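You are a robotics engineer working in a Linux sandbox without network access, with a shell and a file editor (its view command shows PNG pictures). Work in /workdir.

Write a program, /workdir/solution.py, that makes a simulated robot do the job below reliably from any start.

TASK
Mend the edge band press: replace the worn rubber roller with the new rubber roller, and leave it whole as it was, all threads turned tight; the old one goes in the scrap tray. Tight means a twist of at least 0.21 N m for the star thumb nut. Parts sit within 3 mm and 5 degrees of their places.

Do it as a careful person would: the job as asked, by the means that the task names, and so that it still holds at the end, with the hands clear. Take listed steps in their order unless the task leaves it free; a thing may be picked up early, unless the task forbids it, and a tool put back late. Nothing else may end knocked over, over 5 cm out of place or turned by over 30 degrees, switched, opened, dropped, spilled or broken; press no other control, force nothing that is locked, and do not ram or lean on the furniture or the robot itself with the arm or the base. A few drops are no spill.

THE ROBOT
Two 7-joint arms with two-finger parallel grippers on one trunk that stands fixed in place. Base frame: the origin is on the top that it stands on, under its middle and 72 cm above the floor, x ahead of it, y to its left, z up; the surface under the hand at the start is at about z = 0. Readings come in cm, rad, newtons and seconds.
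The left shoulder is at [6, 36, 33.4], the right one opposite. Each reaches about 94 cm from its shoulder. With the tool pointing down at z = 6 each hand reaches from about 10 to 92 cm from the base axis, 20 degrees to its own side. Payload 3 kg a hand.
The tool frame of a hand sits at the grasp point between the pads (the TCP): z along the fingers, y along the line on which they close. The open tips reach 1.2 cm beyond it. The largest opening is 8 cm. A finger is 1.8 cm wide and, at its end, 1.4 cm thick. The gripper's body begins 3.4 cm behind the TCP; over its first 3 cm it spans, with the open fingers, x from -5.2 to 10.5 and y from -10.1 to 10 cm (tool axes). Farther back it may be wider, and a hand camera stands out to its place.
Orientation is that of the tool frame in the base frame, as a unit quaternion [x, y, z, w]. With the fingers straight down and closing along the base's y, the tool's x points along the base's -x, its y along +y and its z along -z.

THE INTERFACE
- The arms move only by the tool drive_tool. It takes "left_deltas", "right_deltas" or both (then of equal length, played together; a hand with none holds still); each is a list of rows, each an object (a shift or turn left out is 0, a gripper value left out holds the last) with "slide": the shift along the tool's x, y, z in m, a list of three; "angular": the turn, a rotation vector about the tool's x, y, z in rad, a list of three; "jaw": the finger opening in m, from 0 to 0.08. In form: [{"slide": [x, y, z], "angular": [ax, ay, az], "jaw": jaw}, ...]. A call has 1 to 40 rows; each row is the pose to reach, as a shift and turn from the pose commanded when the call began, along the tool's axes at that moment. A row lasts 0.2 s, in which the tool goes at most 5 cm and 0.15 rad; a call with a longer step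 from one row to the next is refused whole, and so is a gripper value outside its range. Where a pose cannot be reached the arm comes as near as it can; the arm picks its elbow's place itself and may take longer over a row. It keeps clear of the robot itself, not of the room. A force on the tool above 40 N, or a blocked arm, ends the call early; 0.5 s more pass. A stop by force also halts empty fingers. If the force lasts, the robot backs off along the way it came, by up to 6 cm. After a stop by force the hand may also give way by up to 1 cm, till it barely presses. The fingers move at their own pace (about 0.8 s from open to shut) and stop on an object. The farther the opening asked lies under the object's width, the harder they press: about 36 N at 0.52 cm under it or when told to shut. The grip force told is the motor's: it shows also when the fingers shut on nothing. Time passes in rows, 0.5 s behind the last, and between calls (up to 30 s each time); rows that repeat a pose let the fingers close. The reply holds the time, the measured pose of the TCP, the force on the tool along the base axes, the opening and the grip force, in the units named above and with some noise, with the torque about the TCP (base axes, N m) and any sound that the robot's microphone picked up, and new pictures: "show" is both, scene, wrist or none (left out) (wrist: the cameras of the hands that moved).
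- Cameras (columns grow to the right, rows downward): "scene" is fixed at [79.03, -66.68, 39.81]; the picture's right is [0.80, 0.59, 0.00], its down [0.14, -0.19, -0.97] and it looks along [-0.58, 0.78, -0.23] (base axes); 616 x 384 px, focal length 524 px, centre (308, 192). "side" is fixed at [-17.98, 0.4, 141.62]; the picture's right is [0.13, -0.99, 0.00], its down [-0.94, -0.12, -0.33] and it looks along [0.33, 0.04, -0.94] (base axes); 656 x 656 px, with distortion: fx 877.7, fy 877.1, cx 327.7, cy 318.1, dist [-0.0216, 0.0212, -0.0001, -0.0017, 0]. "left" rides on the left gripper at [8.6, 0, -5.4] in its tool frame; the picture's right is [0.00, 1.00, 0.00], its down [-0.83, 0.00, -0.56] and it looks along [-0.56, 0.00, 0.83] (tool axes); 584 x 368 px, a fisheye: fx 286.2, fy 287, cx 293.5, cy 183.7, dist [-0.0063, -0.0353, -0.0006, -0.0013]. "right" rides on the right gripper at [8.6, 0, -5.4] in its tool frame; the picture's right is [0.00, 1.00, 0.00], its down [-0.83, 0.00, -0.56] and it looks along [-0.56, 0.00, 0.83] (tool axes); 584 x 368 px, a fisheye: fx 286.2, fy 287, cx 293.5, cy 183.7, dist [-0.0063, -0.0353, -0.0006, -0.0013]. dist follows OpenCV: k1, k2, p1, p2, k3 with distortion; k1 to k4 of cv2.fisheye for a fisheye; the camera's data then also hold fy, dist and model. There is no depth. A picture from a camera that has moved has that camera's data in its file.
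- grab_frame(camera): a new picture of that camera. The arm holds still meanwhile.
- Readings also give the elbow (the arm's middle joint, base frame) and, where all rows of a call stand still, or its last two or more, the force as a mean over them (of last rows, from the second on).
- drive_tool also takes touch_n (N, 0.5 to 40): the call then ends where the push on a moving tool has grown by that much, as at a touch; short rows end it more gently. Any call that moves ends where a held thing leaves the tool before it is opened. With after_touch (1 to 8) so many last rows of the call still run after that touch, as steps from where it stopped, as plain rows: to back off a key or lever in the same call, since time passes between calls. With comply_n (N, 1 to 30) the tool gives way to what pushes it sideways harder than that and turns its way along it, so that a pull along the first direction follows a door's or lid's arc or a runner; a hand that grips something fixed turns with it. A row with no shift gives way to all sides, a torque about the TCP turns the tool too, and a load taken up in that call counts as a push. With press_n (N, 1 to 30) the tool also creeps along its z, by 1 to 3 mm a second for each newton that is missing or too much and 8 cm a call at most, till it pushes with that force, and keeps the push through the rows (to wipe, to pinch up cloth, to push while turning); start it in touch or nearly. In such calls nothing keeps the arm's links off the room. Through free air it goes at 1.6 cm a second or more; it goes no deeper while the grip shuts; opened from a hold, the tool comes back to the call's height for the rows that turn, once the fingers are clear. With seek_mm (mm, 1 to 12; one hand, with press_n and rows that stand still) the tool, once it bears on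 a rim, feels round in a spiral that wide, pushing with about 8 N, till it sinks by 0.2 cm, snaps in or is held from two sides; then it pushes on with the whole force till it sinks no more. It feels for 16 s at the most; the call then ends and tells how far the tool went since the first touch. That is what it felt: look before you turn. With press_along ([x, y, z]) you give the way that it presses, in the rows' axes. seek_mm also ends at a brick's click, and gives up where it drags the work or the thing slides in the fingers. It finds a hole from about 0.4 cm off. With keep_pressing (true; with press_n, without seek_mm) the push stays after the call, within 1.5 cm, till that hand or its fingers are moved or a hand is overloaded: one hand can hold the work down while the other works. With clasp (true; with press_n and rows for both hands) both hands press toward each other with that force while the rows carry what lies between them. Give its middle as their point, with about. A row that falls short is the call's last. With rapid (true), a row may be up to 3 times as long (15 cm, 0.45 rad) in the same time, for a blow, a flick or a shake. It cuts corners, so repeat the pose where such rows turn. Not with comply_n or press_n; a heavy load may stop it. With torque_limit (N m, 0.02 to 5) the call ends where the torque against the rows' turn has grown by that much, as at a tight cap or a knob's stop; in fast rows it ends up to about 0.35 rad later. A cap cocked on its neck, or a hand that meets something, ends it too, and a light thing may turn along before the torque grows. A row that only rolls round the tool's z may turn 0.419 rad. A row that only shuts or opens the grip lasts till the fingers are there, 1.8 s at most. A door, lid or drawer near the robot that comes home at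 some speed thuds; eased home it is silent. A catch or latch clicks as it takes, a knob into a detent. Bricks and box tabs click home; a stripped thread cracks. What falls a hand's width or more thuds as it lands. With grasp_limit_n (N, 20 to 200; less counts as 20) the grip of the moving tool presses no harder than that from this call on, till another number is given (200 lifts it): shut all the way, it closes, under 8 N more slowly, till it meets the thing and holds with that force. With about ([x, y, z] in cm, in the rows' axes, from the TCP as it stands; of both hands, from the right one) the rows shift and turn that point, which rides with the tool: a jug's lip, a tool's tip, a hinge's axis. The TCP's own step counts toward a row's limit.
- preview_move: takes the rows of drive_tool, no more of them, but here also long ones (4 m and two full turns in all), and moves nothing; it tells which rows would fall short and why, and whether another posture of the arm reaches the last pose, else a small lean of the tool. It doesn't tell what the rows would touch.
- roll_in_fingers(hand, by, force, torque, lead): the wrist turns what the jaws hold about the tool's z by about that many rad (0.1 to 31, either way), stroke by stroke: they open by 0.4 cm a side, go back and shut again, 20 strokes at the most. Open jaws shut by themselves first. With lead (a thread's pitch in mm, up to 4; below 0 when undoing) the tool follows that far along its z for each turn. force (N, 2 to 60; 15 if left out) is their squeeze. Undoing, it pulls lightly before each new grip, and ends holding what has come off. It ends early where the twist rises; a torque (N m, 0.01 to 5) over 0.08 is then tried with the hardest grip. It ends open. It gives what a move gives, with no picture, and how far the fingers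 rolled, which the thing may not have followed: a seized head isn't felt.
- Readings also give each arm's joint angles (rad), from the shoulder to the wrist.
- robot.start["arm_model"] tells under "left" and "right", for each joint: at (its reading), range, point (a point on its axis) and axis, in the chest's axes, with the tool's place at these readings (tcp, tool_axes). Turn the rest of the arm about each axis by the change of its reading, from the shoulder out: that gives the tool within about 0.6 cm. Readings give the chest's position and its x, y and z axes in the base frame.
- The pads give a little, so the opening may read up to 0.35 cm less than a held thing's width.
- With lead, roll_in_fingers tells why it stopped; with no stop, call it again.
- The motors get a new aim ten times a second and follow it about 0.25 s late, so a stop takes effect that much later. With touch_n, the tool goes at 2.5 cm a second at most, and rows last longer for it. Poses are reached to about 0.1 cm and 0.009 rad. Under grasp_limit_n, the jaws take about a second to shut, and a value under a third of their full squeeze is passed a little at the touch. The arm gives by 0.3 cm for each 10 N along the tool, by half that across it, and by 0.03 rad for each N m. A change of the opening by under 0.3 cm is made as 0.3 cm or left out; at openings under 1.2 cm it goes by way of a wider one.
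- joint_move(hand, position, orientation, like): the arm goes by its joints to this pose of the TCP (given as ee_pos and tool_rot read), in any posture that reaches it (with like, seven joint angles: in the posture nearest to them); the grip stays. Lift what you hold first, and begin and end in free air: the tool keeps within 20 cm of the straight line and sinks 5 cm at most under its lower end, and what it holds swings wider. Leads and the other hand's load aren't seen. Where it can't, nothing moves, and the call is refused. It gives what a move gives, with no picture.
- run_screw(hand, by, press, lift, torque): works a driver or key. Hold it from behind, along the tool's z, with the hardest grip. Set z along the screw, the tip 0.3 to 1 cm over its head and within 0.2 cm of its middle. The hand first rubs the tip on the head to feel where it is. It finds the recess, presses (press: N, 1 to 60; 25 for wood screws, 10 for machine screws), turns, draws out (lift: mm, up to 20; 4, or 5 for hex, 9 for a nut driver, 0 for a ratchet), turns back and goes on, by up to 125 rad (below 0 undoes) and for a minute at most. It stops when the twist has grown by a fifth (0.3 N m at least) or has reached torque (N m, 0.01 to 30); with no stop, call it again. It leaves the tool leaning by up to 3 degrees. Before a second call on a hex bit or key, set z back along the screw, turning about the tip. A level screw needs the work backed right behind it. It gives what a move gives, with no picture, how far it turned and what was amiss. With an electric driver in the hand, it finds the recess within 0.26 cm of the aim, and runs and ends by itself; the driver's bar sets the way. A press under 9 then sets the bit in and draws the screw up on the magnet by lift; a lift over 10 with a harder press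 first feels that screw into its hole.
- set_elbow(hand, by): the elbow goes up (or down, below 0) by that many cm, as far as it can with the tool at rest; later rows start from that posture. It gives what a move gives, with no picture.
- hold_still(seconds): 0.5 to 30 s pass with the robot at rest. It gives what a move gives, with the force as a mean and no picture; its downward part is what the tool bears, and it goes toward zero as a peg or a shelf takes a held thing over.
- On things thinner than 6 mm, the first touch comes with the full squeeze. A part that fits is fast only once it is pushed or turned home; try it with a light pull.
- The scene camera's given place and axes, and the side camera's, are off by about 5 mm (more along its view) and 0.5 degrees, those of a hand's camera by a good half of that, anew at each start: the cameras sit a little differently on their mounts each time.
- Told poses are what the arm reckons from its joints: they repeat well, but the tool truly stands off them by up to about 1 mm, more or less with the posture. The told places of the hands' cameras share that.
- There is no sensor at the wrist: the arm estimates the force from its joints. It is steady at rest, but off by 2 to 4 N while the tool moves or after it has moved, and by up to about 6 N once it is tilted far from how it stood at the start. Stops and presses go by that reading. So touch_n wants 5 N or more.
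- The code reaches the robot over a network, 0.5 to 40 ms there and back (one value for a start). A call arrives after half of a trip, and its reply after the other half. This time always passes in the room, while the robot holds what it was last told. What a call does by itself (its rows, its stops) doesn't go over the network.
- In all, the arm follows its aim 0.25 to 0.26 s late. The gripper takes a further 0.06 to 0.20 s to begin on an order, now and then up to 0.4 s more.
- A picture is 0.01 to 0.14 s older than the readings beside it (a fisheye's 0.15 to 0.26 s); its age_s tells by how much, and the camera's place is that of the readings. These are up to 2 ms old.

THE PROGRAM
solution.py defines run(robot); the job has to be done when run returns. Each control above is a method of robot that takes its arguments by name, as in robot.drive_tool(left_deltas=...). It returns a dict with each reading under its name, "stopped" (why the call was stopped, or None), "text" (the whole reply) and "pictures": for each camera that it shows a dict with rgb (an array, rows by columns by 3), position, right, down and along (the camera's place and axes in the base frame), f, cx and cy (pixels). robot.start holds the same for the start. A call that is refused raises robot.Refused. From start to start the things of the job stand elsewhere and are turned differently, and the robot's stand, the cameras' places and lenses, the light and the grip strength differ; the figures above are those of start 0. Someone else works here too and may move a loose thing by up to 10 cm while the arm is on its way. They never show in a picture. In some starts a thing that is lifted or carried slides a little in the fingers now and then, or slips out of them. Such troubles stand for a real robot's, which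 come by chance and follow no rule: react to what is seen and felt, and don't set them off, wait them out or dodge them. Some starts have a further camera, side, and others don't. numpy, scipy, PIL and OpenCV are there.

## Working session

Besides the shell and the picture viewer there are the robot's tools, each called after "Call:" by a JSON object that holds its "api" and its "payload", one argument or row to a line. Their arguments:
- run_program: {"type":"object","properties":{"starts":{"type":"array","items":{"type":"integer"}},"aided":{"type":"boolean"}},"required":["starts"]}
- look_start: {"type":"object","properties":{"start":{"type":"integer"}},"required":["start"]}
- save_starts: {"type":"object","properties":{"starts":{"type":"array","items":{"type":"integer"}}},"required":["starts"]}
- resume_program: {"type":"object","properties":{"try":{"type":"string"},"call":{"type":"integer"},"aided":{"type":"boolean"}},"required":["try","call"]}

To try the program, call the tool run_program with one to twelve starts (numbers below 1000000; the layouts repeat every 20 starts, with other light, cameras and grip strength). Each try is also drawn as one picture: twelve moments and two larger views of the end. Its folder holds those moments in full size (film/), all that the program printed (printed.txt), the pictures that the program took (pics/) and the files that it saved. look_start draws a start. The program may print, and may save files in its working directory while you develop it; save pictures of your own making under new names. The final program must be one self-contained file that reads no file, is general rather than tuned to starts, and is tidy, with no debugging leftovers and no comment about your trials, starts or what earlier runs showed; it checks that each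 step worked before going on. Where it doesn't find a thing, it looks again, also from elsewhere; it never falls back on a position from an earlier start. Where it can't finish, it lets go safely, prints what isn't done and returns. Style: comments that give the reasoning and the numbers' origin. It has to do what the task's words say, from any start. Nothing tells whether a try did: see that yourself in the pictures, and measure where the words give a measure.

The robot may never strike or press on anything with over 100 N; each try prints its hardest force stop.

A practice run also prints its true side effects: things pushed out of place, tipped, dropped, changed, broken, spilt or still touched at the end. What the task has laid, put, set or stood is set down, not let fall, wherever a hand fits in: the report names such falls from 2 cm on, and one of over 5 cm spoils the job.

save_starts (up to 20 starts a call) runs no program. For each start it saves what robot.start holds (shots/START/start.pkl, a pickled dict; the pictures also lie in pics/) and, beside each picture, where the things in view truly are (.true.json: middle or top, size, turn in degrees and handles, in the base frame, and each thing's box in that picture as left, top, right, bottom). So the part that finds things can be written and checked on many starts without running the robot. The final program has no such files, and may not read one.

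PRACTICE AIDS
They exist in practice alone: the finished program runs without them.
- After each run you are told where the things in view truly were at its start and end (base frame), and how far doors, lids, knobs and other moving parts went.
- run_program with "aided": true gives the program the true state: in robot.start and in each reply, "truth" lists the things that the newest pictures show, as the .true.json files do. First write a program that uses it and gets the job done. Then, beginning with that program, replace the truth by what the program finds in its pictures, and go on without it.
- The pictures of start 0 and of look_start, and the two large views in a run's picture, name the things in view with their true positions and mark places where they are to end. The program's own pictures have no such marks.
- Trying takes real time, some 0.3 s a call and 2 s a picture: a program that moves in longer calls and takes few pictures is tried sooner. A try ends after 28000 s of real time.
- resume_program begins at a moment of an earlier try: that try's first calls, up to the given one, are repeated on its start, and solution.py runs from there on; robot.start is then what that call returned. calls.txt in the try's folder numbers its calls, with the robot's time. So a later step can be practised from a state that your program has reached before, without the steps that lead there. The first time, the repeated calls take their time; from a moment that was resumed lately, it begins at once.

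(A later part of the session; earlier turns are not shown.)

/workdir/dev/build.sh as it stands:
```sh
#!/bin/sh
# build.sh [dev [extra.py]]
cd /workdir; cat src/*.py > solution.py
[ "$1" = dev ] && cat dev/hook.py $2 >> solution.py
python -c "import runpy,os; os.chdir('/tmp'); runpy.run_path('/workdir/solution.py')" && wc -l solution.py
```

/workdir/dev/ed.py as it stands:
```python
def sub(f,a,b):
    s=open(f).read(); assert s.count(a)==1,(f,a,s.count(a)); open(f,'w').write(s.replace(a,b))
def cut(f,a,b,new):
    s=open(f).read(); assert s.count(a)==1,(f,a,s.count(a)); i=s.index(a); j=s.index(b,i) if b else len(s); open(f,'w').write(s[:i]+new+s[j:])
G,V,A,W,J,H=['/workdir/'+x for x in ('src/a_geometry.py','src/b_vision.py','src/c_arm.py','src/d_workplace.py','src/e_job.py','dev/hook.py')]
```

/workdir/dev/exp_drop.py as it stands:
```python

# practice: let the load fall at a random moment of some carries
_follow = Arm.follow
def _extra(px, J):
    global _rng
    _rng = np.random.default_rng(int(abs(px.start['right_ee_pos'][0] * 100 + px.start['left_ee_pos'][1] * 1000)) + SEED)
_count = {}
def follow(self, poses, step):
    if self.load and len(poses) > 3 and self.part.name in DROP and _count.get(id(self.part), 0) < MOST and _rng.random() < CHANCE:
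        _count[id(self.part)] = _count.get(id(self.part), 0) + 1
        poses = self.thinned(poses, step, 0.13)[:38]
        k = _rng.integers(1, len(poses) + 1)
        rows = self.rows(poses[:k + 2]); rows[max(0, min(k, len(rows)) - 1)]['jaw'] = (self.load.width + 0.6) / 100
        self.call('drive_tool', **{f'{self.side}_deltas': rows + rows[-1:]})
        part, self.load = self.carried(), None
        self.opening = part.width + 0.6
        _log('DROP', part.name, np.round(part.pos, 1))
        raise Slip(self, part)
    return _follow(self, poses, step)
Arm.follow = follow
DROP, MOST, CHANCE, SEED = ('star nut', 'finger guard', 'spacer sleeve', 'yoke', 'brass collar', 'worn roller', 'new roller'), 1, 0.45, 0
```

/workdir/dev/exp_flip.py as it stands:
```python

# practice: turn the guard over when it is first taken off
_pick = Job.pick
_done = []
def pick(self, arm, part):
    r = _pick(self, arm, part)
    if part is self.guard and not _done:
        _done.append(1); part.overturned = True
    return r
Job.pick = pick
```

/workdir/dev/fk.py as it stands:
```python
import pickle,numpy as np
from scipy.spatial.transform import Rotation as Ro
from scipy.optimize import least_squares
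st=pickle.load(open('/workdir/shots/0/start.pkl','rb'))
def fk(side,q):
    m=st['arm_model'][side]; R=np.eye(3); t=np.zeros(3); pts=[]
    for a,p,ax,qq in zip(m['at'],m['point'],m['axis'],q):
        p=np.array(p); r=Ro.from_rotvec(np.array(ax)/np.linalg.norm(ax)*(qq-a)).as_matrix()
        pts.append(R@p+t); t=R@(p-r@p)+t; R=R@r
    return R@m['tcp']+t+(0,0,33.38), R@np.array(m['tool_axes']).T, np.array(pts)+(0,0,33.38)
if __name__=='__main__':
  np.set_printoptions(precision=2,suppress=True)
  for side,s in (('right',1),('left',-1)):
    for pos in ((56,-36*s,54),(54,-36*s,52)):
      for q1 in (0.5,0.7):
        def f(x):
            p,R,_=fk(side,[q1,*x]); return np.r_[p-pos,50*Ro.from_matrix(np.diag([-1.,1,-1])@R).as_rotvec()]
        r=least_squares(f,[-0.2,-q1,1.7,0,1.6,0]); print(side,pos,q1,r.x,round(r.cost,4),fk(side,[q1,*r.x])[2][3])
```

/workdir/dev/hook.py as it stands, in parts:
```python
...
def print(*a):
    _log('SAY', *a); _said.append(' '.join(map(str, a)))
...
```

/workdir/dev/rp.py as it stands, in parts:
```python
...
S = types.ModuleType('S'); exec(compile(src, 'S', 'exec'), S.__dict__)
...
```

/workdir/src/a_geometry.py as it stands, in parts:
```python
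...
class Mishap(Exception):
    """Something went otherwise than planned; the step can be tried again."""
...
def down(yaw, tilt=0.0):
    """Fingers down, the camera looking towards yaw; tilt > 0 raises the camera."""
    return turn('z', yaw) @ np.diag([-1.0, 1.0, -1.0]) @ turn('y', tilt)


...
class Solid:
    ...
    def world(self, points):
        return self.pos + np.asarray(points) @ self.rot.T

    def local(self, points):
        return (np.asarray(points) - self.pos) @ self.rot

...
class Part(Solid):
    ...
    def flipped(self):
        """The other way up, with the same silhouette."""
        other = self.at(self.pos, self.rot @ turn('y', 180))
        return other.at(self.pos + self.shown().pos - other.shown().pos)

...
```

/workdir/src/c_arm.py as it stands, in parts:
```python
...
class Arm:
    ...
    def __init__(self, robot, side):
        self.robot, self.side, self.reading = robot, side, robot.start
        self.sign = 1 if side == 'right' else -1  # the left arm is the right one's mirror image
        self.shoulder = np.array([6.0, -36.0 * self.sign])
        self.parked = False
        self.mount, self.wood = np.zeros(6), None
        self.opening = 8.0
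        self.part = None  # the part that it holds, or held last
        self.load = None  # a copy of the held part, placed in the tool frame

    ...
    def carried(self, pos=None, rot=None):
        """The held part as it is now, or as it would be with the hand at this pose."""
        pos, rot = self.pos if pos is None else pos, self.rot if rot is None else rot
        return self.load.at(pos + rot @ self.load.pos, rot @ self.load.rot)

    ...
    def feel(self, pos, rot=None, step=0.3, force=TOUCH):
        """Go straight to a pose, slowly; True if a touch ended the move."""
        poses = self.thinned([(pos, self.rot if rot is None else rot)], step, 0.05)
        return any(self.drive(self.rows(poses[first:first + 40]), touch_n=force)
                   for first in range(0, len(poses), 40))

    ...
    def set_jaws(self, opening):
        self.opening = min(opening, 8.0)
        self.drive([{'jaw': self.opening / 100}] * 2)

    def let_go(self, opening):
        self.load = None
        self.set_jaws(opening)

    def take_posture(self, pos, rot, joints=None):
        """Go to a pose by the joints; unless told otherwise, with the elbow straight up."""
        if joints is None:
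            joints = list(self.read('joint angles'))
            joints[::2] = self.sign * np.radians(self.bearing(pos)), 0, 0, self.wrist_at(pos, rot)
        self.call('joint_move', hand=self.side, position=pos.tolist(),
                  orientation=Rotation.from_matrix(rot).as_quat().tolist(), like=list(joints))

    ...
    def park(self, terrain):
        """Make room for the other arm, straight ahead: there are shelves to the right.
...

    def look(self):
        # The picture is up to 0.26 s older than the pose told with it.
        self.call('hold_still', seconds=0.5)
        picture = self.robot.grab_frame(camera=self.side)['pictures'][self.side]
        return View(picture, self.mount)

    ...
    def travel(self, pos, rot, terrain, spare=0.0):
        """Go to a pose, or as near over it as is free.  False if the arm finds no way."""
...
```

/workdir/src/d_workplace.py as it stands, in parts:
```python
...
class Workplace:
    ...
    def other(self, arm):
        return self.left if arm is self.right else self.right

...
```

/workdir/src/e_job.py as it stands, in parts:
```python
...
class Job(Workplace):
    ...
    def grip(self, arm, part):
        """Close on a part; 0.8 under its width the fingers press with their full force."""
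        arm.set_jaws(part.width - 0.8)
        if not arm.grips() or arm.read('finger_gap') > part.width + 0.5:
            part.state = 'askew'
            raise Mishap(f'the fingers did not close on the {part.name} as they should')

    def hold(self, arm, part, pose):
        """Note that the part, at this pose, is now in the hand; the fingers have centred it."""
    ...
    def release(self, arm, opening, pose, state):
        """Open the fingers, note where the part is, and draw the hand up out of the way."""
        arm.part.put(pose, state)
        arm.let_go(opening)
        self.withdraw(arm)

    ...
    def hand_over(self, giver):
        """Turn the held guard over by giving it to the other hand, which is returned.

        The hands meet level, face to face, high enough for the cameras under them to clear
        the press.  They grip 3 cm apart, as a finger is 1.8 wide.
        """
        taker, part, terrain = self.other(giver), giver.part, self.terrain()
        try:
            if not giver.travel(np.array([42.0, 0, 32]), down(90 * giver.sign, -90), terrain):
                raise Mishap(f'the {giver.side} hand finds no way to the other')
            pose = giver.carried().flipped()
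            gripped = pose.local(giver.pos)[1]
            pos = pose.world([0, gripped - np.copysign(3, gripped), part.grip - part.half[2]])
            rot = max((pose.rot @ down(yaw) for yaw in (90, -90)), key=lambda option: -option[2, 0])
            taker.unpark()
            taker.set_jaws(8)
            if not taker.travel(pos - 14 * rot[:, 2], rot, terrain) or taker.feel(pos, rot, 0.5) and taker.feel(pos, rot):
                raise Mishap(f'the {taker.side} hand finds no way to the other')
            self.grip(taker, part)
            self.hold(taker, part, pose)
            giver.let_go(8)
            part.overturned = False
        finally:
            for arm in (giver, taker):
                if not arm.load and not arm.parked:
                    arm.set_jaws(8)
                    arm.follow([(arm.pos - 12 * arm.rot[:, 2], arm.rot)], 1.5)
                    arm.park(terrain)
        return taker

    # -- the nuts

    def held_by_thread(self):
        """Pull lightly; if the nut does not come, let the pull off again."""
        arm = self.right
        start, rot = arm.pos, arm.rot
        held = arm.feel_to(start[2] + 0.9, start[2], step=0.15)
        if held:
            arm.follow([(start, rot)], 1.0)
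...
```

```bash
cd /workdir && sed -n 104,136p runs/022_start38/log.txt | cut -c1-170; echo; grep -n -B8 -A12 "stopped on its way" runs/022_start34/log.txt | cut -c1-330
```

```text
125 pic right
126 t269 drive r 2  [36.7, 2.84, 36.06] yaw 0.22 z(-0.422 -0.001) F [0.0, -0.4, -0.9] gap 6.76 q [0.607, 0.707] el [12, -30, 65]  
128 t272 drive r 14  [27.85, 12.95, 15.21] yaw 90.32 z(0.001 0.004) F [0.9, 2.2, -0.9] gap 6.76 q [0.744, -0.305] el [15, -23, 62]  
129 t273 drive r 4 T [27.92, 12.87, 13.74] yaw 90.16 z(0.004 -0.004) F [0.5, 1.7, -0.9] gap 6.76 q [0.754, -0.281] el [16, -22, 61]  
130 t274 drive r 2 T [27.81, 12.89, 13.3] yaw 90.16 z(0.001 0.004) F [0.4, 1.0, -0.8] gap 6.76 q [0.754, -0.281] el [16, -22, 61]  
131 t275 drive r 2 T [27.88, 12.92, 13.02] yaw 90.16 z(-0.007 0.001) F [-0.8, 2.0, -0.7] gap 6.76 q [0.749, -0.29] el [16, -22, 61]  
132 t276 drive r 2  [27.88, 12.93, 13.02] yaw 90.16 z(-0.007 0.001) F [-0.7, 2.1, -0.6] gap 5.15 q [0.75, -0.288] el [16, -22, 61]  
133 t278 drive r 6 T [27.83, 12.88, 15.47] yaw 90.16 z(-0.007 0.001) F [-0.2, 2.4, -2.5] gap 5.15 q [0.733, -0.316] el [15, -23, 62]  
135 t284 drive r 24  [42.0, 0.17, 32.06] yaw 90.57 z(-0.010 1.000) F [-2.1, 3.1, -4.7] gap 5.15 q [-0.038, -2.545] el [10, -32, 66]  
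136 t286 joint l 0  [41.4, 0.76, 53.98] yaw -44.92 z(-0.001 -0.002) F [-0.8, 1.8, 1.4] gap 8.01 q [0.777, -0.002] el [8, 34, 66] (None, None) 
137 t288 drive l 2  [41.32, 0.63, 53.98] yaw -44.77 z(-0.001 -0.002) F [-0.5, 2.4, 1.0] gap 8.01 q [0.778, 0.002] el [8, 34, 66]  
139 t291 drive l 15  [41.96, 15.76, 29.09] yaw -89.54 z(0.008 -1.000) F [1.6, 1.8, 2.7] gap 8.01 q [1.466, -1.936] el [11, 68, 38]  
140 t298 drive l 29 T [41.94, 1.73, 29.02] yaw -89.66 z(0.006 -1.000) F [2.8, 4.8, 5.0] gap 8.01 q [2.009, -1.974] el [27, 61, 32]  
141 t300 drive l 2  [41.99, 1.71, 29.01] yaw -89.66 z(0.006 -1.000) F [1.4, 4.8, 4.5] gap 5.15 q [2.011, -1.974] el [27, 61, 32]  
142 t301 drive r 2  [42.01, 0.18, 32.04] yaw 90.57 z(-0.010 1.000) F [-2.4, 2.7, -3.6] gap 7.96 q [-0.038, -2.545] el [10, -32, 66]  
143 t302 drive r 2  [42.01, 0.18, 32.05] yaw 90.57 z(-0.010 1.000) F [-2.3, 2.6, -3.6] gap 7.96 q [-0.038, -2.545] el [10, -32, 66]  
144 t304 drive r 10  [42.05, -11.83, 32.09] yaw 90.57 z(-0.010 1.000) F [-2.2, 2.6, -3.0] gap 7.96 q [-0.188, -2.525] el [8, -34, 66]  
146 t308 drive r 14  [42.06, -11.87, 38.05] yaw 90.08 z(0.004 -0.004) F [0.4, 1.7, -2.6] gap 7.96 q [-0.454, -1.4] el [-4, -24, 62]  
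147 t310 joint r 0  [42.06, -11.87, 38.05] yaw 90.16 z(0.001 -0.001) F [-0.7, 2.4, -1.1] gap 7.96 q [0.389, -1.044] el [1, -36, 66] (None, None) 
149 t313 drive r 14  [55.89, -36.0, 54.08] yaw -0.23 z(-0.002 -0.002) F [-0.6, 3.1, -2.4] gap 7.96 q [-0.026, 0.0] el [9, -36, 66]  
150 t315 joint r 0  [55.98, -36.0, 53.97] yaw -0.11 z(-0.002 -0.002) F [0.3, 0.3, 0.2] gap 7.96 q [0.663, 0.093] el [9, -39, 66] (None, None) 
HANDED left
152 t320 drive l 24  [47.74, 16.1, 4.19] yaw -89.84 z(-0.006 -0.003) F [1.3, 2.2, 1.9] gap 5.15 q [2.854, -0.576] el [27, 37, 58]  
153 t321 drive l 3 T [47.75, 16.07, 3.45] yaw -89.84 z(-0.006 -0.003) F [0.7, 2.0, 1.7] gap 5.15 q [2.794, -0.506] el [28, 39, 57]  
154 t323 drive l 6 T [47.7, 16.16, 3.03] yaw -89.68 z(0.000 0.000) F [-0.1, 1.1, 1.1] gap 5.15 q [2.7, -0.417] el [29, 41, 56] the force on the tool changed by as much as
155 pic left
INHAND release finger guard [-0.06  0.08 -0.06] tilt 180
156 t324 drive l 2  [47.71, 16.14, 3.02] yaw -89.68 z(0.000 -0.003) F [0.0, 0.7, 0.7] gap 6.66 q [2.7, -0.417] el [29, 41, 56]  
157 t326 drive l 3  [47.73, 16.14, 5.28] yaw -89.68 z(0.000 0.000) F [1.0, 0.0, 0.7] gap 6.66 q [2.588, -0.44] el [28, 42, 57]  
STEP 157 t326 take_off spacer sleeve
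159 t329 drive l 12  [47.72, 16.18, 38.04] yaw -89.68 z(-0.001 -0.001) F [1.0, 1.8, 0.9] gap 6.66 q [1.627, -0.7] el [14, 50, 62]  
160 t331 joint l 0  [47.67, 16.16, 38.0] yaw -89.68 z(0.003 0.000) F [1.9, 1.2, 1.2] gap 6.66 q [0.745, -1.047] el [6, 39, 66] (None, None) 
162 t334 drive l 14  [56.12, 36.03, 53.95] yaw 0.12 z(-0.006 -0.004) F [1.3, 1.4, 1.3] gap 6.66 q [0.391, 0.047] el [9, 38, 66]  

105-126 t259 drive r 2  [36.9, 2.87, 36.06] yaw -0.02 z(-0.418 0.002) F [-0.7, 1.5, -4.1] gap 6.74 q [0.187, 0.709] el [12, -30, 65]  
106-128 t262 drive r 14  [27.75, 13.03, 15.26] yaw 90.08 z(-0.003 0.003) F [-0.9, 1.1, -2.3] gap 6.74 q [0.393, -0.166] el [19, -25, 61]  
107-129 t263 drive r 4 T [27.85, 12.95, 13.68] yaw 90.49 z(0.003 -0.006) F [-1.4, 0.7, -0.9] gap 6.74 q [0.421, -0.138] el [20, -24, 61]  
108-130 t264 drive r 2 T [27.85, 12.97, 13.32] yaw 90.00 z(-0.004 0.001) F [-1.4, 0.8, -2.5] gap 6.74 q [0.421, -0.133] el [20, -24, 60]  
109-131 t265 drive r 2 T [27.78, 13.03, 13.11] yaw 90.00 z(-0.004 0.001) F [-3.6, 0.2, -3.1] gap 6.74 q [0.426, -0.126] el [20, -24, 60]  
110-132 t267 drive r 2  [27.8, 13.02, 13.11] yaw 89.84 z(0.003 0.008) F [-2.0, -0.7, -3.9] gap 5.13 q [0.428, -0.12] el [20, -24, 60]  
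111-133 t269 drive r 6 T [27.78, 13.02, 15.49] yaw 89.84 z(0.003 0.008) F [-1.5, 0.6, -2.8] gap 5.13 q [0.391, -0.166] el [18, -25, 61]  
112-135 t273 drive r 24  [40.54, 2.92, 19.06] yaw 90.60 z(-0.009 0.987) F [-1.1, 5.3, -5.2] gap 5.13 q [-0.902, -1.536] el [32, -56, 31] the arm was blocked (forearm on something outside 
113:SAY Trying again, as the right hand was stopped on its way.
114-TEXT time: 273.3 | left_ee_pos: [55.97, 35.88, 53.97] | left_tool_rot: [0.001, 1.0, -0.001, 0.0] | left_force: [-0.8, 0.3, -0.1] | left_wrist_torque: [-0.01, -0.06, 0.09] | left_finger_gap: 8.0 | left_finger_force: 0.1 | left_joint angles: [0.654, -0.204, -0.571, 1.724, -0.108, 1.59, 0.091] | left_elbow: [9.01, 39.31, 65.8] 
115-136 t275 drive r 6 T [40.5, 2.9, 21.67] yaw 90.61 z(-0.009 0.987) F [-1.4, 4.0, -5.5] gap 5.13 q [-0.908, -1.484] el [32, -56, 33]  
116-138 t279 drive r 15  [47.85, 13.08, 6.19] yaw 90.08 z(-0.004 0.007) F [-0.2, 1.2, -3.6] gap 5.13 q [0.686, -0.593] el [25, -18, 53]  
117-139 t281 drive r 10 T [47.81, 13.11, 3.43] yaw 90.08 z(-0.004 0.007) F [-2.0, 0.2, -1.9] gap 5.13 q [0.693, -0.586] el [26, -17, 51]  
118-140 t283 drive r 6 T [47.83, 13.16, 3.06] yaw 90.00 z(-0.001 0.007) F [-4.8, -0.4, 4.3] gap 5.13 q [0.698, -0.581] el [26, -17, 51]  
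119-141 pic right
120-INHAND release finger guard [ 0.01  0.03 -0.  ] tilt 0
121-142 t285 drive r 2  [47.83, 13.16, 3.06] yaw 90.00 z(-0.001 0.007) F [-2.1, 0.9, -2.3] gap 6.62 q [0.698, -0.579] el [26, -17, 51]  
122-143 t286 drive r 3  [47.77, 13.13, 5.21] yaw 90.00 z(-0.001 0.007) F [-2.2, 2.1, -0.9] gap 6.62 q [0.689, -0.583] el [26, -18, 52]  
123-144 t287 drive r 2  [47.76, 13.13, 5.19] yaw 90.00 z(-0.001 0.007) F [-2.2, 2.1, -0.9] gap 6.62 q [0.691, -0.583] el [26, -18, 52]  
124-145 t288 drive r 2  [47.8, 13.11, 5.33] yaw 90.00 z(-0.001 0.007) F [-3.1, 1.5, -3.0] gap 6.62 q [0.689, -0.583] el [26, -18, 52]  
125-147 t291 drive r 14  [36.94, 2.89, 36.04] yaw 0.20 z(-0.422 0.001) F [-0.5, -0.3, -1.7] gap 6.62 q [0.719, 0.702] el [12, -30, 65]  
```

```bash
cd /workdir && cat > /tmp/a.py <<'E'
import sys; sys.path.insert(0,'/workdir/dev')
from fk import *
from rp import S
np.set_printoptions(precision=2,suppress=True)
for side,s in (('right',1),('left',-1)):
  for pos in ((42,0,34),(42,-14*s,31),(42,-14*s,37)):
    R0=S.down(90*s,-90)
    def f(x):
        p,R,_=fk(side,[x[0],x[1],0,*x[2:]]); return np.r_[p-pos,50*Ro.from_matrix(R0.T@R).as_rotvec()]
    r=least_squares(f,[0,-0.2,2.4,1.3,1.9,-2.5]); print(side,pos,r.x,round(r.cost,4),fk(side,[r.x[0],r.x[1],0,*r.x[2:]])[2][[3,5]].ravel())
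E
python /tmp/a.py; grep -n -B14 -A3 "did not go on" runs/022_start34/log.txt | cut -c1-200;  grep -n -B3 -A2 "over 40\|above 40\|too much\|overload" runs/022_start38/log.txt | cut -c1-200 | head; grep -v "changed by as much\|(None" runs/022_start38/log.txt | grep -E "\] [a-z(]" | grep -v "gap\b.*el \[[-0-9, ]*\]  $" | grep drive | cut -c1-220 | head
```

```text
right (42, 0, 34) [ 0.46 -0.14  2.6   1.94  1.29 -2.51] 0.0 [  9.47 -34.28  65.81  36.83 -20.69  41.14]
right (42, -14, 31) [ 0.04 -0.16  2.72  1.61  1.55 -2.56] 0.0 [  9.18 -35.87  65.89  37.16 -34.69  38.36]
right (42, -14, 37) [ 0.04 -0.32  2.71  1.6   1.54 -2.39] 0.0 [  3.86 -36.09  65.97  36.01 -34.69  43.46]
left (42, 0, 34) [ 0.46 -0.14  2.6   1.94  1.29 -2.52] 0.0 [ 9.48 34.27 65.82 36.84 20.7  41.13]
left (42, 14, 31) [ 0.04 -0.16  2.72  1.61  1.55 -2.56] 0.0 [ 9.19 35.87 65.89 37.17 34.7  38.35]
left (42, 14, 37) [ 0.04 -0.32  2.71  1.6   1.54 -2.39] 0.0 [ 3.88 36.09 65.98 36.02 34.7  43.45]
451-EXAM spacer sleeve True level [36.59 -2.82  2.7 ] lean 0 yaw -1.73 ('TRUE', [36.7, -2.8, 2.7], 180, 120.0, 'err', array([-0.11, -0.02, -0.  ]))
452-529 t832 drive r 4  [36.66, -2.79, 6.36] yaw 120.00 z(0.002 0.003) F [-2.6, 0.5, -3.2] gap 3.5 q [0.079, -0.806] el [24, -30, 60]  
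453-530 t834 drive r 6 T [36.54, -2.87, 3.8] yaw 120.00 z(0.002 0.003) F [-1.4, 2.0, -2.5] gap 3.5 q [0.157, -0.73] el [25, -29, 59]  
454-531 t835 drive r 2 T [36.66, -2.77, 3.53] yaw 120.00 z(-0.004 -0.002) F [-1.5, -0.1, -2.7] gap 3.5 q [0.162, -0.731] el [26, -28, 58]  
455-532 t836 drive r 3 T [36.62, -2.8, 3.17] yaw 120.00 z(-0.004 -0.002) F [-0.8, 0.4, -0.5] gap 3.5 q [0.173, -0.719] el [26, -28, 58]  
456-533 t838 drive r 2  [36.55, -2.88, 3.11] yaw 119.90 z(0.004 -0.005) F [0.3, -0.4, -1.2] gap 1.84 q [0.183, -0.703] el [26, -28, 58]  
457-534 t839 drive r 2 T [36.56, -2.84, 3.77] yaw 119.90 z(0.005 -0.003) F [-1.4, -1.4, -2.3] gap 1.84 q [0.166, -0.721] el [25, -28, 59]  
458-536 t845 drive r 25  [27.7, 22.66, 15.99] yaw 120.25 z(0.002 -0.004) F [-2.9, 0.8, -2.9] gap 1.84 q [0.536, -0.552] el [22, -20, 56]  
459-537 t846 drive r 2 T [27.76, 22.73, 15.7] yaw 119.74 z(0.002 -0.004) F [-4.0, -0.5, -1.4] gap 1.84 q [0.541, -0.543] el [23, -20, 56]  
460-538 t848 drive r 13 T [27.81, 22.72, 13.38] yaw 119.90 z(0.004 -0.005) F [1.2, 1.3, -1.0] gap 1.84 q [0.564, -0.524] el [23, -19, 55] the force on the tool changed by as much as was asked; the c 
461-539 t850 drive r 8 T [27.81, 22.76, 13.38] yaw 119.74 z(0.002 -0.004) F [-1.1, -1.7, -0.9] gap 1.84 q [0.564, -0.524] el [23, -19, 55] the force on the tool changed by as much as was asked; the c 
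462-540 t854 drive r 2  [27.86, 22.67, 13.36] yaw 120.00 z(0.002 0.008) F [1.4, 3.2, -2.2] gap 1.84 q [0.559, -0.527] el [23, -19, 55] it sank and bears again, or is held from two side 
463-SEEK [27.86 22.67 13.36]
464-LOWER spacer sleeve False [ 0.12 -0.06  1.85]
465:SAY Trying again, as the spacer sleeve did not go on.
466-541 t856 drive r 6 T [27.82, 22.64, 15.78] yaw 120.00 z(0.004 0.007) F [-1.4, -0.5, -3.4] gap 1.84 q [0.538, -0.548] el [22, -20, 56]  
467-543 t862 drive r 27  [37.86, -5.08, 4.16] yaw 129.69 z(0.004 -0.006) F [-1.7, 2.5, -4.0] gap 1.84 q [0.094, -0.953] el [25, -30, 59]  
468-544 t863 drive r 3 T [37.89, -5.05, 3.5] yaw 130.20 z(0.004 -0.006) F [-3.1, -0.6, -1.2] gap 1.84 q [0.112, -0.941] el [26, -30, 59]  
532 t886 drive l 2  [47.76, 10.08, 3.07] yaw -89.60 z(-0.003 -0.000) F [0.8, 1.1, -0.8] gap 7.59 q [2.691, -0.251] el [32, 41, 53] the force on the tool passed its limit at 40 N (the readings 
628 t1114 drive r 2  [27.94, 3.3, 14.95] yaw -115.89 z(-0.007 -0.004) F [-0.2, 0.0, 0.1] gap 3.12 q [-0.211, -3.005] el [15, -30, 64] it sank and bears again, or is held from two side 
```

```bash
cd /workdir && grep -n -B19 -A5 "passed its limit" runs/022_start38/log.txt | cut -c1-175; grep "^53[0-4] " runs/022_start38/calls.txt | cut -c1-250
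```

```text
435-511 t845 drive r 26  [41.89, -0.01, 32.02] yaw 89.77 z(0.004 1.000) F [-4.3, 4.2, -3.8] gap 5.12 q [0.15, -2.562] el [10, -33, 66]  
436-512 t848 joint l 0  [41.43, 0.73, 53.98] yaw -44.92 z(-0.003 -0.003) F [0.4, -0.8, -1.0] gap 5.8 q [0.78, -0.002] el [8, 34, 66] (None, None) 
437-513 t849 drive l 2  [41.34, 0.62, 53.98] yaw -44.92 z(-0.003 -0.003) F [0.7, -0.8, -0.1] gap 8.01 q [0.782, 0.002] el [8, 34, 66]  
438-515 t853 drive l 15  [42.01, 15.88, 35.19] yaw -90.17 z(-0.003 -1.000) F [1.1, 0.8, 2.9] gap 8.01 q [1.431, -1.81] el [10, 68, 40]  
439-516 t859 drive l 29 T [41.89, 1.89, 35.07] yaw -90.12 z(-0.002 -1.000) F [3.4, 2.7, 3.9] gap 8.01 q [2.0, -1.861] el [26, 61, 37]  
440-517 t861 drive l 2  [41.92, 1.89, 35.05] yaw -90.57 z(-0.010 -1.000) F [3.6, 1.8, 4.1] gap 5.12 q [1.998, -1.868] el [26, 61, 36]  
441-518 t862 drive r 2  [41.9, -0.03, 32.0] yaw 89.77 z(0.004 1.000) F [-4.6, 3.8, -2.0] gap 8.01 q [0.15, -2.562] el [10, -33, 66]  
442-519 t863 drive r 2  [41.9, -0.03, 31.99] yaw 89.77 z(0.004 1.000) F [-4.7, 3.7, -2.0] gap 8.01 q [0.15, -2.562] el [10, -33, 66]  
443-520 t866 drive r 10  [41.86, -12.06, 32.04] yaw 89.77 z(0.004 1.000) F [-2.9, 2.7, -1.5] gap 8.01 q [-0.014, -2.538] el [8, -35, 66]  
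444-522 t869 drive r 14  [41.88, -12.1, 37.94] yaw 89.68 z(0.007 -0.001) F [-0.1, 1.5, -3.8] gap 8.01 q [-0.208, -1.265] el [-3, -29, 64]  
445-523 t871 joint r 0  [41.9, -12.07, 37.94] yaw 89.84 z(0.008 -0.000) F [0.6, 0.9, -0.8] gap 8.01 q [0.661, -0.955] el [3, -39, 66] (None, None) 
446-525 t875 drive r 14  [55.89, -36.08, 54.01] yaw -0.23 z(-0.000 -0.006) F [-0.6, 3.3, -1.9] gap 8.01 q [0.239, 0.035] el [9, -37, 66]  
447-526 t876 joint r 0  [55.97, -35.95, 54.01] yaw -0.11 z(-0.000 -0.006) F [-0.3, 0.8, -1.0] gap 8.01 q [0.667, 0.096] el [9, -39, 66] (None, None) 
448-HANDED left
449-528 t882 drive l 26  [47.7, 10.06, 4.07] yaw -89.60 z(-0.000 0.003) F [1.3, 0.2, 0.8] gap 5.12 q [2.857, -0.38] el [30, 37, 56]  
450-529 t883 drive l 2 T [47.67, 10.04, 3.63] yaw -89.60 z(-0.003 -0.000) F [0.7, -0.7, 0.8] gap 5.12 q [2.82, -0.342] el [30, 38, 55]  
451-530 t885 drive l 6 T [47.68, 10.04, 3.02] yaw -89.68 z(0.000 0.000) F [-1.9, 1.2, 4.3] gap 5.12 q [2.691, -0.25] el [32, 41, 53]  
452-531 pic left
453-INHAND release finger guard [-0.13 -0.06 -0.02] tilt 1
454:532 t886 drive l 2  [47.76, 10.08, 3.07] yaw -89.60 z(-0.003 -0.000) F [0.8, 1.1, -0.8] gap 7.59 q [2.691, -0.251] el [32, 41, 53] the force on the tool passed its limit a
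455-533 t887 drive l 3  [47.75, 10.07, 5.24] yaw -89.60 z(-0.003 -0.000) F [0.9, 0.7, 1.0] gap 7.07 q [2.604, -0.264] el [31, 43, 53]  
456-535 t890 drive l 12  [47.63, 10.07, 37.99] yaw -89.60 z(-0.003 -0.000) F [0.8, 0.0, -0.3] gap 7.07 q [1.936, -0.545] el [19, 48, 61]  
457-536 t894 joint l 0  [47.62, 10.04, 37.98] yaw -89.59 z(-0.007 0.001) F [-0.8, -0.6, -1.0] gap 7.07 q [0.162, -1.073] el [6, 33, 66] (None, None) 
458-538 t897 drive l 14  [55.92, 36.08, 53.98] yaw 0.23 z(0.004 -0.002) F [0.5, 0.8, 0.9] gap 7.07 q [-0.19, -0.021] el [9, 35, 66]  
459-539 t899 joint l 0  [55.99, 35.94, 54.01] yaw 0.11 z(0.004 -0.002) F [0.5, 0.1, 1.4] gap 7.07 q [0.661, 0.094] el [9, 39, 66] (None, None) 
530 884.7 s drive_tool
531 884.7 s grab_frame
532 885.6 s drive_tool
533 886.8 s drive_tool
534 887.0 s preview_move
```

```bash
cd /workdir && cat > /tmp/e2.py <<'E'
import sys; sys.path.insert(0,'/workdir/dev')
from ed import *
sub(A,'''    def look(self):''','''    def face_other(self, terrain):
        """Hold the hand level, pointing at the other arm, high enough to clear the press.

        On the way there by rows the elbow would sink to the bench, so the last of it goes by
        the joints, which are worked out from the arm's model.
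        """
        if not self.parked and not self.travel(self.facing, down(90 * self.sign), terrain):
            raise Mishap(f'the {self.side} hand finds no way to the other')
        self.take_posture(self.facing, down(90 * self.sign, -90), (0, -0.3, 0, 2.7, 1.6, 1.6, -2.4))
        self.parked = False

    def face_down(self):
        if self.rot[2, 2] > -0.5:
            self.follow([(np.r_[self.pos[0], self.facing[1], self.pos[2]], self.rot)], 2.0)
            self.take_posture(self.facing, down(90 * self.sign))

    def look(self):''')
sub(A,'''        self.parked = False
        self.mount''','''        self.facing = np.array([42, -18.0 * self.sign, 36])  # where it waits for a hand-over
        self.parked = False
        self.mount''')
cut(J,'''        The hands meet level, face''','''    # -- the nuts''','''        The hands meet face to face and grip 3 cm apart, as a finger is 1.8 wide.
        """
        taker, part, terrain = self.other(giver), giver.part, self.terrain()
        try:
            giver.face_other(terrain)
            taker.face_other(terrain)
            taker.set_jaws(8)
            giver.follow([((giver.facing + taker.facing) / 2, giver.rot)], 2.0)
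            pose = giver.carried().flipped()
            gripped = pose.local(giver.pos)[1]
            pos = pose.world([0, gripped - np.copysign(3, gripped), part.grip - part.half[2]])
            rot = min((pose.rot @ down(yaw) for yaw in (90, -90)), key=lambda option: option[2, 0])
            taker.follow([(pos - 5 * rot[:, 2], rot)], 2.0)
            if taker.feel(pos, rot) and taker.feel(pos, rot):
                raise Mishap('something is in the way between the hands')
            self.grip(taker, part)
            self.hold(taker, part, pose)
            giver.let_go(8)
            part.overturned = False
        finally:
            for arm in sorted((giver, taker), key=lambda arm: bool(arm.load)):
                if not arm.load:
                    arm.set_jaws(8)
                arm.face_down()
                if not arm.load:
                    arm.park(terrain)
        return taker

''')
sub(J,"        arm.let_go(opening)\n","        arm.let_go(min(opening, arm.part.width + 1.5))\n")
E
python /tmp/e2.py; cat dev/exp_drop.py dev/exp_flip.py > /tmp/x.py; sed -i 's/if part is self.guard and not _done:/if part is self.guard and not _done and _rng.random() < 0.3:/' /tmp/x.py; dev/build.sh dev /tmp/x.py
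```

```text
1923 solution.py
```

Call:
{"api": "run_program", "payload": {
  "starts": [20,26,27,35,36,54,58,41],
  "aided": true
}}

```text
start 20: the program ran to its end; ended at 1304 s after 743 calls; force stops 0; side effects: none; picture: runs/023_start20/film.png
truly, at the start (base frame, cm): steel roller middle [22.9, 13.0, 6.8], turned -90.0 degrees; steel roller middle [22.9, 3.0, 6.8], turned -90.0 degrees; new rubber roller middle [15.7, -11.3, 3.8], turned 124.0 degrees; brass collar middle [22.9, 8.0, 8.8], turned -90.0 degrees; roller yoke middle [22.9, 8.0, 9.8], turned -90.0 degrees; spacer sleeve middle [22.9, 17.8, 11.1], turned -90.0 degrees; spacer sleeve middle [22.9, -1.8, 11.1], turned -90.0 degrees; finger guard middle [22.9, 8.0, 12.3], turned -90.0 degrees; star thumb nut middle [22.9, 17.8, 13.6], turned -90.0 degrees; star thumb nut middle [22.9, -1.8, 13.6], turned -90.0 degrees; worn rubber roller middle [22.9, 8.0, 6.2], turned -90.0 degrees; scrap top [23.9, -24.0, 2.2], turned -90.0 degrees; hinge leaflet middle [59.4, -14.5, 13.3], turned -90.0 degrees; press leaflet middle [59.4, 30.5, 13.3], turned -90.0 degrees; lid middle [76.0, 6.0, 23.6], turned 70.0 degrees; press job board middle [31.9, 8.0, 1.9], turned -90.0 degrees
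truly, at the end (base frame, cm): steel roller middle [22.9, 13.0, 6.8], turned -90.0 degrees; steel roller middle [22.9, 3.0, 6.8], turned -90.0 degrees; new rubber roller middle [22.9, 8.0, 6.2], turned 105.0 degrees; brass collar middle [23.0, 8.0, 8.8], turned -44.0 degrees; roller yoke middle [23.0, 8.0, 9.8], turned -90.0 degrees; spacer sleeve middle [22.9, 17.8, 11.1], turned -69.0 degrees; spacer sleeve middle [23.0, -1.8, 11.1], turned -60.0 degrees; finger guard middle [22.9, 8.0, 12.3], turned -90.0 degrees; star thumb nut middle [22.9, 17.8, 13.6], turned -120.0 degrees; star thumb nut middle [22.9, -1.8, 13.6], turned -12.0 degrees; worn rubber roller middle [24.2, -24.1, 4.2], turned -81.0 degrees; scrap top [23.9, -24.1, 2.2], turned -90.0 degrees
5 messages; last: The press is mended, and the worn roller is in the scrap tray.

start 26: the program ran to its end; ended at 805 s after 497 calls; force stops 0; side effects: bp worn was dropped, not set down; picture: runs/023_start26/film.png
truly, at the start (base frame, cm): steel roller middle [22.9, 23.0, 6.8], turned -90.0 degrees; steel roller middle [22.9, 13.0, 6.8], turned -90.0 degrees; new rubber roller middle [15.1, 1.4, 3.8], turned 167.0 degrees; brass collar middle [22.9, 18.0, 8.8], turned -90.0 degrees; roller yoke middle [22.9, 18.0, 9.8], turned -90.0 degrees; spacer sleeve middle [22.9, 8.2, 11.1], turned -90.0 degrees; finger guard middle [22.9, 18.0, 12.3], turned -90.0 degrees; star thumb nut middle [22.9, 27.8, 13.6], turned -90.0 degrees; star thumb nut middle [22.9, 8.2, 13.6], turned -90.0 degrees; worn rubber roller middle [22.9, 18.0, 6.2], turned -90.0 degrees; scrap top [27.2, -7.4, 2.2], turned 51.0 degrees; lid middle [76.0, 16.0, 23.6], turned 70.0 degrees; hinge leaflet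 middle [59.4, -4.5, 13.3], turned -90.0 degrees; press leaflet middle [59.4, 40.5, 13.3], turned -90.0 degrees; white spirit bottle middle [76.0, 16.0, 12.2], turned 70.0 degrees; press job board middle [31.9, 18.0, 1.9], turned -90.0 degrees
truly, at the end (base frame, cm): steel roller middle [22.9, 23.0, 6.8], turned -90.0 degrees; steel roller middle [22.9, 13.0, 6.8], turned -90.0 degrees; new rubber roller middle [15.1, 1.4, 3.8], turned 167.0 degrees; brass collar middle [37.5, -7.9, 2.4], turned -19.0 degrees; roller yoke middle [35.8, 18.0, 2.2], turned -90.0 degrees; spacer sleeve middle [41.0, 0.2, 2.7], turned -113.0 degrees; spacer sleeve middle [37.4, 2.1, 2.7], turned -45.0 degrees; finger guard middle [42.8, 18.1, 2.1], turned -90.0 degrees; star thumb nut middle [37.4, -3.0, 2.9], turned 164.0 degrees; star thumb nut middle [34.6, -0.7, 2.9], turned 124.0 degrees; worn rubber roller middle [32.6, 2.9, 4.0], turned 137.0 degrees; scrap top [28.1, -10.7, 2.2], turned 41.0 degrees; lid middle [76.0, 16.0, 23.6], turned 70.0 degrees
12 messages; last: Stopped, as a step failed 10 times.  Not done: worn roller put in the scrap tray, new roller put on, brass collar put on, yoke put on, spacer sleeve p

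start 27: the program ran to its end; ended at 1508 s after 927 calls; force stops 12, the hardest at 40 N; side effects: none; picture: runs/023_start27/film.png
truly, at the start (base frame, cm): steel roller middle [27.9, 8.0, 6.8], turned -90.0 degrees; steel roller middle [27.9, -2.0, 6.8], turned -90.0 degrees; new rubber roller middle [15.2, -18.4, 2.2], turned 94.0 degrees; brass collar middle [27.9, 3.0, 8.8], turned -90.0 degrees; roller yoke middle [27.9, 3.0, 9.8], turned -90.0 degrees; spacer sleeve middle [27.9, 12.8, 11.1], turned -90.0 degrees; spacer sleeve middle [27.9, -6.8, 11.1], turned -90.0 degrees; finger guard middle [27.9, 3.0, 12.3], turned -90.0 degrees; star thumb nut middle [27.9, 12.8, 13.6], turned -90.0 degrees; star thumb nut middle [27.9, -6.8, 13.6], turned -90.0 degrees; worn rubber roller middle [27.9, 3.0, 6.2], turned -90.0 degrees; scrap top [29.9, -21.3, 2.2], turned 6.0 degrees; press leaflet middle [64.4, 25.5, 13.3], turned -90.0 degrees; lid middle [81.0, 1.0, 23.6], turned 70.0 degrees; hinge leaflet middle [64.4, -19.5, 13.3], turned -90.0 degrees; white spirit bottle middle [81.0, 1.0, 12.2], turned 70.0 degrees
truly, at the end (base frame, cm): steel roller middle [27.9, 8.0, 6.8], turned -90.0 degrees; steel roller middle [27.9, -2.0, 6.8], turned -90.0 degrees; new rubber roller middle [39.1, -13.9, 3.8], turned 180.0 degrees; brass collar middle [27.9, 3.0, 8.8], turned -90.0 degrees; roller yoke middle [34.5, 3.0, 2.2], turned -90.0 degrees; spacer sleeve middle [40.8, -29.0, 2.7], turned 73.0 degrees; spacer sleeve middle [40.1, -18.9, 2.7], turned -160.0 degrees; finger guard middle [53.9, 3.4, 2.1], turned -89.0 degrees; star thumb nut middle [44.5, -14.8, 2.9], turned 112.0 degrees; star thumb nut middle [43.8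, -21.8, 2.9], turned 44.0 degrees; worn rubber roller middle [27.9, 3.0, 6.2], turned -90.0 degrees; scrap top [29.9, -21.4, 2.2], turned 6.0 degrees
23 messages; last: Stopped, as a step failed 10 times.  Not done: yoke taken off, brass collar taken off, worn roller put in the scrap tray, new roller put on, brass col

start 35: the program ran to its end; ended at 2124 s after 1208 calls; force stops 0; side effects: none; picture: runs/023_start35/film.png
truly, at the start (base frame, cm): steel roller middle [27.9, 18.0, 6.8], turned -90.0 degrees; steel roller middle [27.9, 8.0, 6.8], turned -90.0 degrees; new rubber roller middle [36.3, -3.7, 3.8], turned -101.0 degrees; brass collar middle [27.9, 13.0, 8.8], turned -90.0 degrees; roller yoke middle [27.9, 13.0, 9.8], turned -90.0 degrees; spacer sleeve middle [27.9, 22.8, 11.1], turned -90.0 degrees; spacer sleeve middle [27.9, 3.2, 11.1], turned -90.0 degrees; finger guard middle [27.9, 13.0, 12.3], turned -90.0 degrees; star thumb nut middle [27.9, 22.8, 13.6], turned -90.0 degrees; star thumb nut middle [27.9, 3.2, 13.6], turned -90.0 degrees; worn rubber roller middle [27.9, 13.0, 6.2], turned -90.0 degrees; scrap top [28.9, -19.0, 2.2], turned -90.0 degrees; hinge leaflet middle [64.4, -9.5, 13.3], turned -90.0 degrees; lid middle [81.0, 11.0, 23.6], turned 70.0 degrees; press leaflet middle [64.4, 35.5, 13.3], turned -90.0 degrees; white spirit bottle middle [81.0, 11.0, 12.2], turned 70.0 degrees
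truly, at the end (base frame, cm): steel roller middle [27.9, 17.9, 6.8], turned -90.0 degrees; steel roller middle [27.9, 7.9, 6.8], turned -90.0 degrees; new rubber roller middle [27.9, 12.9, 6.2], turned -105.0 degrees; brass collar middle [27.9, 13.0, 8.8], turned -80.0 degrees; roller yoke middle [28.0, 13.0, 9.8], turned -90.0 degrees; spacer sleeve middle [28.0, 22.8, 11.1], turned -91.0 degrees; spacer sleeve middle [28.0, 3.2, 11.1], turned 169.0 degrees; finger guard middle [28.0, 13.0, 12.3], turned -90.0 degrees; star thumb nut middle [27.9, 22.7, 13.6], turned -33.0 degrees; star thumb nut middle [27.9, 3.1, 13.6], turned 35.0 degrees; worn rubber roller middle [28.8, -19.2, 4.2], turned 5.0 degrees; scrap top [29.0, -19.1, 2.2], turned -90.0 degrees
9 messages; last: The press is mended, and the worn roller is in the scrap tray.

start 36: the program ran to its end; ended at 578 s after 366 calls; force stops 0; side effects: none; picture: runs/023_start36/film.png
truly, at the start (base frame, cm): steel roller middle [27.9, 18.0, 6.8], turned -90.0 degrees; steel roller middle [27.9, 8.0, 6.8], turned -90.0 degrees; new rubber roller middle [30.6, -5.4, 3.8], turned 41.0 degrees; brass collar middle [27.9, 13.0, 8.8], turned -90.0 degrees; roller yoke middle [27.9, 13.0, 9.8], turned -90.0 degrees; spacer sleeve middle [27.9, 22.8, 11.1], turned -90.0 degrees; spacer sleeve middle [27.9, 3.2, 11.1], turned -90.0 degrees; finger guard middle [27.9, 13.0, 12.3], turned -90.0 degrees; star thumb nut middle [27.9, 22.8, 13.6], turned -90.0 degrees; star thumb nut middle [27.9, 3.2, 13.6], turned -90.0 degrees; worn rubber roller middle [27.9, 13.0, 6.2], turned -90.0 degrees; scrap top [28.9, -19.0, 2.2], turned -90.0 degrees; lid middle [81.0, 11.0, 23.6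], turned 70.0 degrees; hinge leaflet middle [64.4, -9.5, 13.3], turned -90.0 degrees; press leaflet middle [64.4, 35.5, 13.3], turned -90.0 degrees; white spirit bottle middle [81.0, 11.0, 12.2], turned 70.0 degrees
truly, at the end (base frame, cm): steel roller middle [27.9, 18.0, 6.8], turned -90.0 degrees; steel roller middle [27.9, 8.0, 6.8], turned -90.0 degrees; new rubber roller middle [27.7, -4.3, 3.8], turned 41.0 degrees; brass collar middle [27.9, 13.0, 8.8], turned -90.0 degrees; roller yoke middle [31.9, 12.9, 4.2], turned -90.0 degrees; spacer sleeve middle [35.9, -8.8, 2.7], turned -176.0 degrees; spacer sleeve middle [39.1, -12.1, 2.7], turned -120.0 degrees; finger guard middle [48.0, 13.0, 2.1], turned -90.0 degrees; star thumb nut middle [42.9, -4.9, 2.9], turned 115.0 degrees; star thumb nut middle [37.8, -4.9, 2.9], turned 127.0 degrees; worn rubber roller middle [27.9, 13.0, 6.2], turned -90.0 degrees; scrap top [28.9, -19.0, 2.2], turned -90.0 degrees
truly, parts that move: clamp screw turns from 0 (shut) to 1080 (open) degrees: 0 at the start, 0 to 0 on the way, 0 at the end
4 messages; last: Stopped, as the yoke is not to be found.  Not done: yoke taken off, brass collar taken off, worn roller put in the scrap tray, new roller put on, bras

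start 54: the program ran to its end; ended at 1616 s after 974 calls; force stops 1, the hardest at 40 N; side effects: none; picture: runs/023_start54/film.png
truly, at the start (base frame, cm): steel roller middle [27.9, 18.0, 6.8], turned -90.0 degrees; steel roller middle [27.9, 8.0, 6.8], turned -90.0 degrees; new rubber roller middle [28.2, -3.7, 3.8], turned -73.0 degrees; brass collar middle [27.9, 13.0, 8.8], turned -90.0 degrees; roller yoke middle [27.9, 13.0, 9.8], turned -90.0 degrees; spacer sleeve middle [27.9, 22.8, 11.1], turned -90.0 degrees; spacer sleeve middle [27.9, 3.2, 11.1], turned -90.0 degrees; finger guard middle [27.9, 13.0, 12.3], turned -90.0 degrees; star thumb nut middle [27.9, 22.8, 13.6], turned -90.0 degrees; star thumb nut middle [27.9, 3.2, 13.6], turned -90.0 degrees; worn rubber roller middle [27.9, 13.0, 6.2], turned -90.0 degrees; scrap top [28.9, -19.0, 2.2], turned -90.0 degrees; hinge leaflet middle [64.4, -9.5, 13.3], turned -90.0 degrees; lid middle [81.0, 11.0, 23.6], turned 70.0 degrees; press leaflet middle [64.7, 37.4, 13.3], turned -90.0 degrees; white spirit bottle middle [81.0, 11.0, 12.2], turned 70.0 degrees
truly, at the end (base frame, cm): steel roller middle [27.8, 18.0, 6.8], turned -90.0 degrees; steel roller middle [27.8, 8.0, 6.8], turned -90.0 degrees; new rubber roller middle [27.8, 13.0, 6.2], turned -55.0 degrees; brass collar middle [27.8, 13.0, 8.8], turned -4.0 degrees; roller yoke middle [27.8, 13.1, 9.8], turned -90.0 degrees; spacer sleeve middle [27.9, 22.8, 11.1], turned -99.0 degrees; spacer sleeve middle [27.8, 3.2, 11.1], turned -80.0 degrees; finger guard middle [27.8, 13.1, 12.3], turned -90.0 degrees; star thumb nut middle [27.9, 22.8, 13.6], turned 116.0 degrees; star thumb nut middle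 [27.8, 3.2, 13.6], turned -111.0 degrees; worn rubber roller middle [29.0, -19.2, 4.2], turned -70.0 degrees; scrap top [28.9, -19.0, 2.2], turned -90.0 degrees
9 messages; last: The press is mended, and the worn roller is in the scrap tray.

start 58: the program ran to its end; ended at 1519 s after 855 calls; force stops 0; side effects: none; picture: runs/023_start58/film.png
truly, at the start (base frame, cm): steel roller middle [27.9, 18.0, 6.8], turned -90.0 degrees; steel roller middle [27.9, 8.0, 6.8], turned -90.0 degrees; new rubber roller middle [27.8, -3.2, 3.8], turned 88.0 degrees; brass collar middle [27.9, 13.0, 8.8], turned -90.0 degrees; roller yoke middle [27.9, 13.0, 9.8], turned -90.0 degrees; spacer sleeve middle [27.9, 22.8, 11.1], turned -90.0 degrees; spacer sleeve middle [27.9, 3.2, 11.1], turned -90.0 degrees; finger guard middle [27.9, 13.0, 12.3], turned -90.0 degrees; star thumb nut middle [27.9, 22.8, 13.6], turned -90.0 degrees; star thumb nut middle [27.9, 3.2, 13.6], turned -90.0 degrees; worn rubber roller middle [27.9, 13.0, 6.2], turned -90.0 degrees; scrap top [28.9, -19.0, 2.2], turned -90.0 degrees; press leaflet middle [64.4, 35.5, 13.3], turned -90.0 degrees; hinge leaflet middle [64.4, -9.5, 13.3], turned -90.0 degrees; lid middle [81.0, 11.0, 23.6], turned 70.0 degrees; press job board middle [36.9, 13.0, 1.9], turned -90.0 degrees
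truly, at the end (base frame, cm): steel roller middle [28.0, 18.0, 6.8], turned -90.0 degrees; steel roller middle [27.9, 8.0, 6.8], turned -90.0 degrees; new rubber roller middle [28.0, 13.0, 6.2], turned 107.0 degrees; brass collar middle [28.0, 13.0, 8.8], turned -139.0 degrees; roller yoke middle [28.0, 13.0, 9.8], turned -90.0 degrees; spacer sleeve middle [27.9, 22.8, 11.1], turned -70.0 degrees; spacer sleeve middle [27.9, 3.2, 11.1], turned -37.0 degrees; finger guard middle [28.0, 13.0, 12.3], turned -90.0 degrees; star thumb nut middle [28.0, 22.8, 13.6], turned 102.0 degrees; star thumb nut middle [27.9, 3.2, 13.6], turned -130.0 degrees; worn rubber roller middle [29.3, -19.5, 4.2], turned -44.0 degrees; scrap top [29.0, -19.1, 2.2], turned -90.0 degrees
5 messages; last: The press is mended, and the worn roller is in the scrap tray.

start 41: the program ran to its end; ended at 1239 s after 858 calls; force stops 2, the hardest at 40 N; side effects: none; picture: runs/023_start41/film.png
truly, at the start (base frame, cm): steel roller middle [22.9, 23.0, 6.8], turned -90.0 degrees; steel roller middle [22.9, 13.0, 6.8], turned -90.0 degrees; new rubber roller middle [19.9, -1.0, 3.8], turned -90.0 degrees; brass collar middle [22.9, 18.0, 8.8], turned -90.0 degrees; roller yoke middle [22.9, 18.0, 9.8], turned -90.0 degrees; spacer sleeve middle [22.9, 27.8, 11.1], turned -90.0 degrees; spacer sleeve middle [22.9, 8.2, 11.1], turned -90.0 degrees; finger guard middle [22.9, 18.0, 12.3], turned -90.0 degrees; star thumb nut middle [22.9, 27.8, 13.6], turned -90.0 degrees; star thumb nut middle [22.9, 8.2, 13.6], turned -90.0 degrees; worn rubber roller middle [22.9, 18.0, 6.2], turned -90.0 degrees; lid middle [76.0, 16.0, 23.6], turned 70.0 degrees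; press leaflet middle [59.4, 40.5, 13.3], turned -90.0 degrees; hinge leaflet middle [59.4, -4.5, 13.3], turned -90.0 degrees; white spirit bottle middle [76.0, 16.0, 12.2], turned 70.0 degrees
truly, at the end (base frame, cm): steel roller middle [22.9, 23.0, 6.8], turned -90.0 degrees; steel roller middle [22.9, 13.0, 6.8], turned -90.0 degrees; new rubber roller middle [22.8, 18.0, 6.2], turned -109.0 degrees; brass collar middle [22.9, 18.1, 8.8], turned -88.0 degrees; roller yoke middle [22.9, 18.0, 9.8], turned -90.0 degrees; spacer sleeve middle [30.9, 1.1, 2.8], turned 170.0 degrees; spacer sleeve middle [34.8, -4.7, 2.7], turned -12.0 degrees; finger guard middle [42.9, 18.1, 2.1], turned -90.0 degrees; star thumb nut middle [38.6, 0.5, 2.9], turned 110.0 degrees; star thumb nut middle [37.0, -2.2, 2.9], turned 80.0 degrees; worn rubber roller middle [24.2, -13.8, 4.2], turned -95.0 degrees; scrap top [23.9, -14.0, 2.2], turned -90.0 degrees; scrap tray middle [23.9, -14.0, 3.6], turned -90.0 degrees
18 messages; last: While clearing the hands: the left arm refused an order (it found no way there; nothing moved).
```

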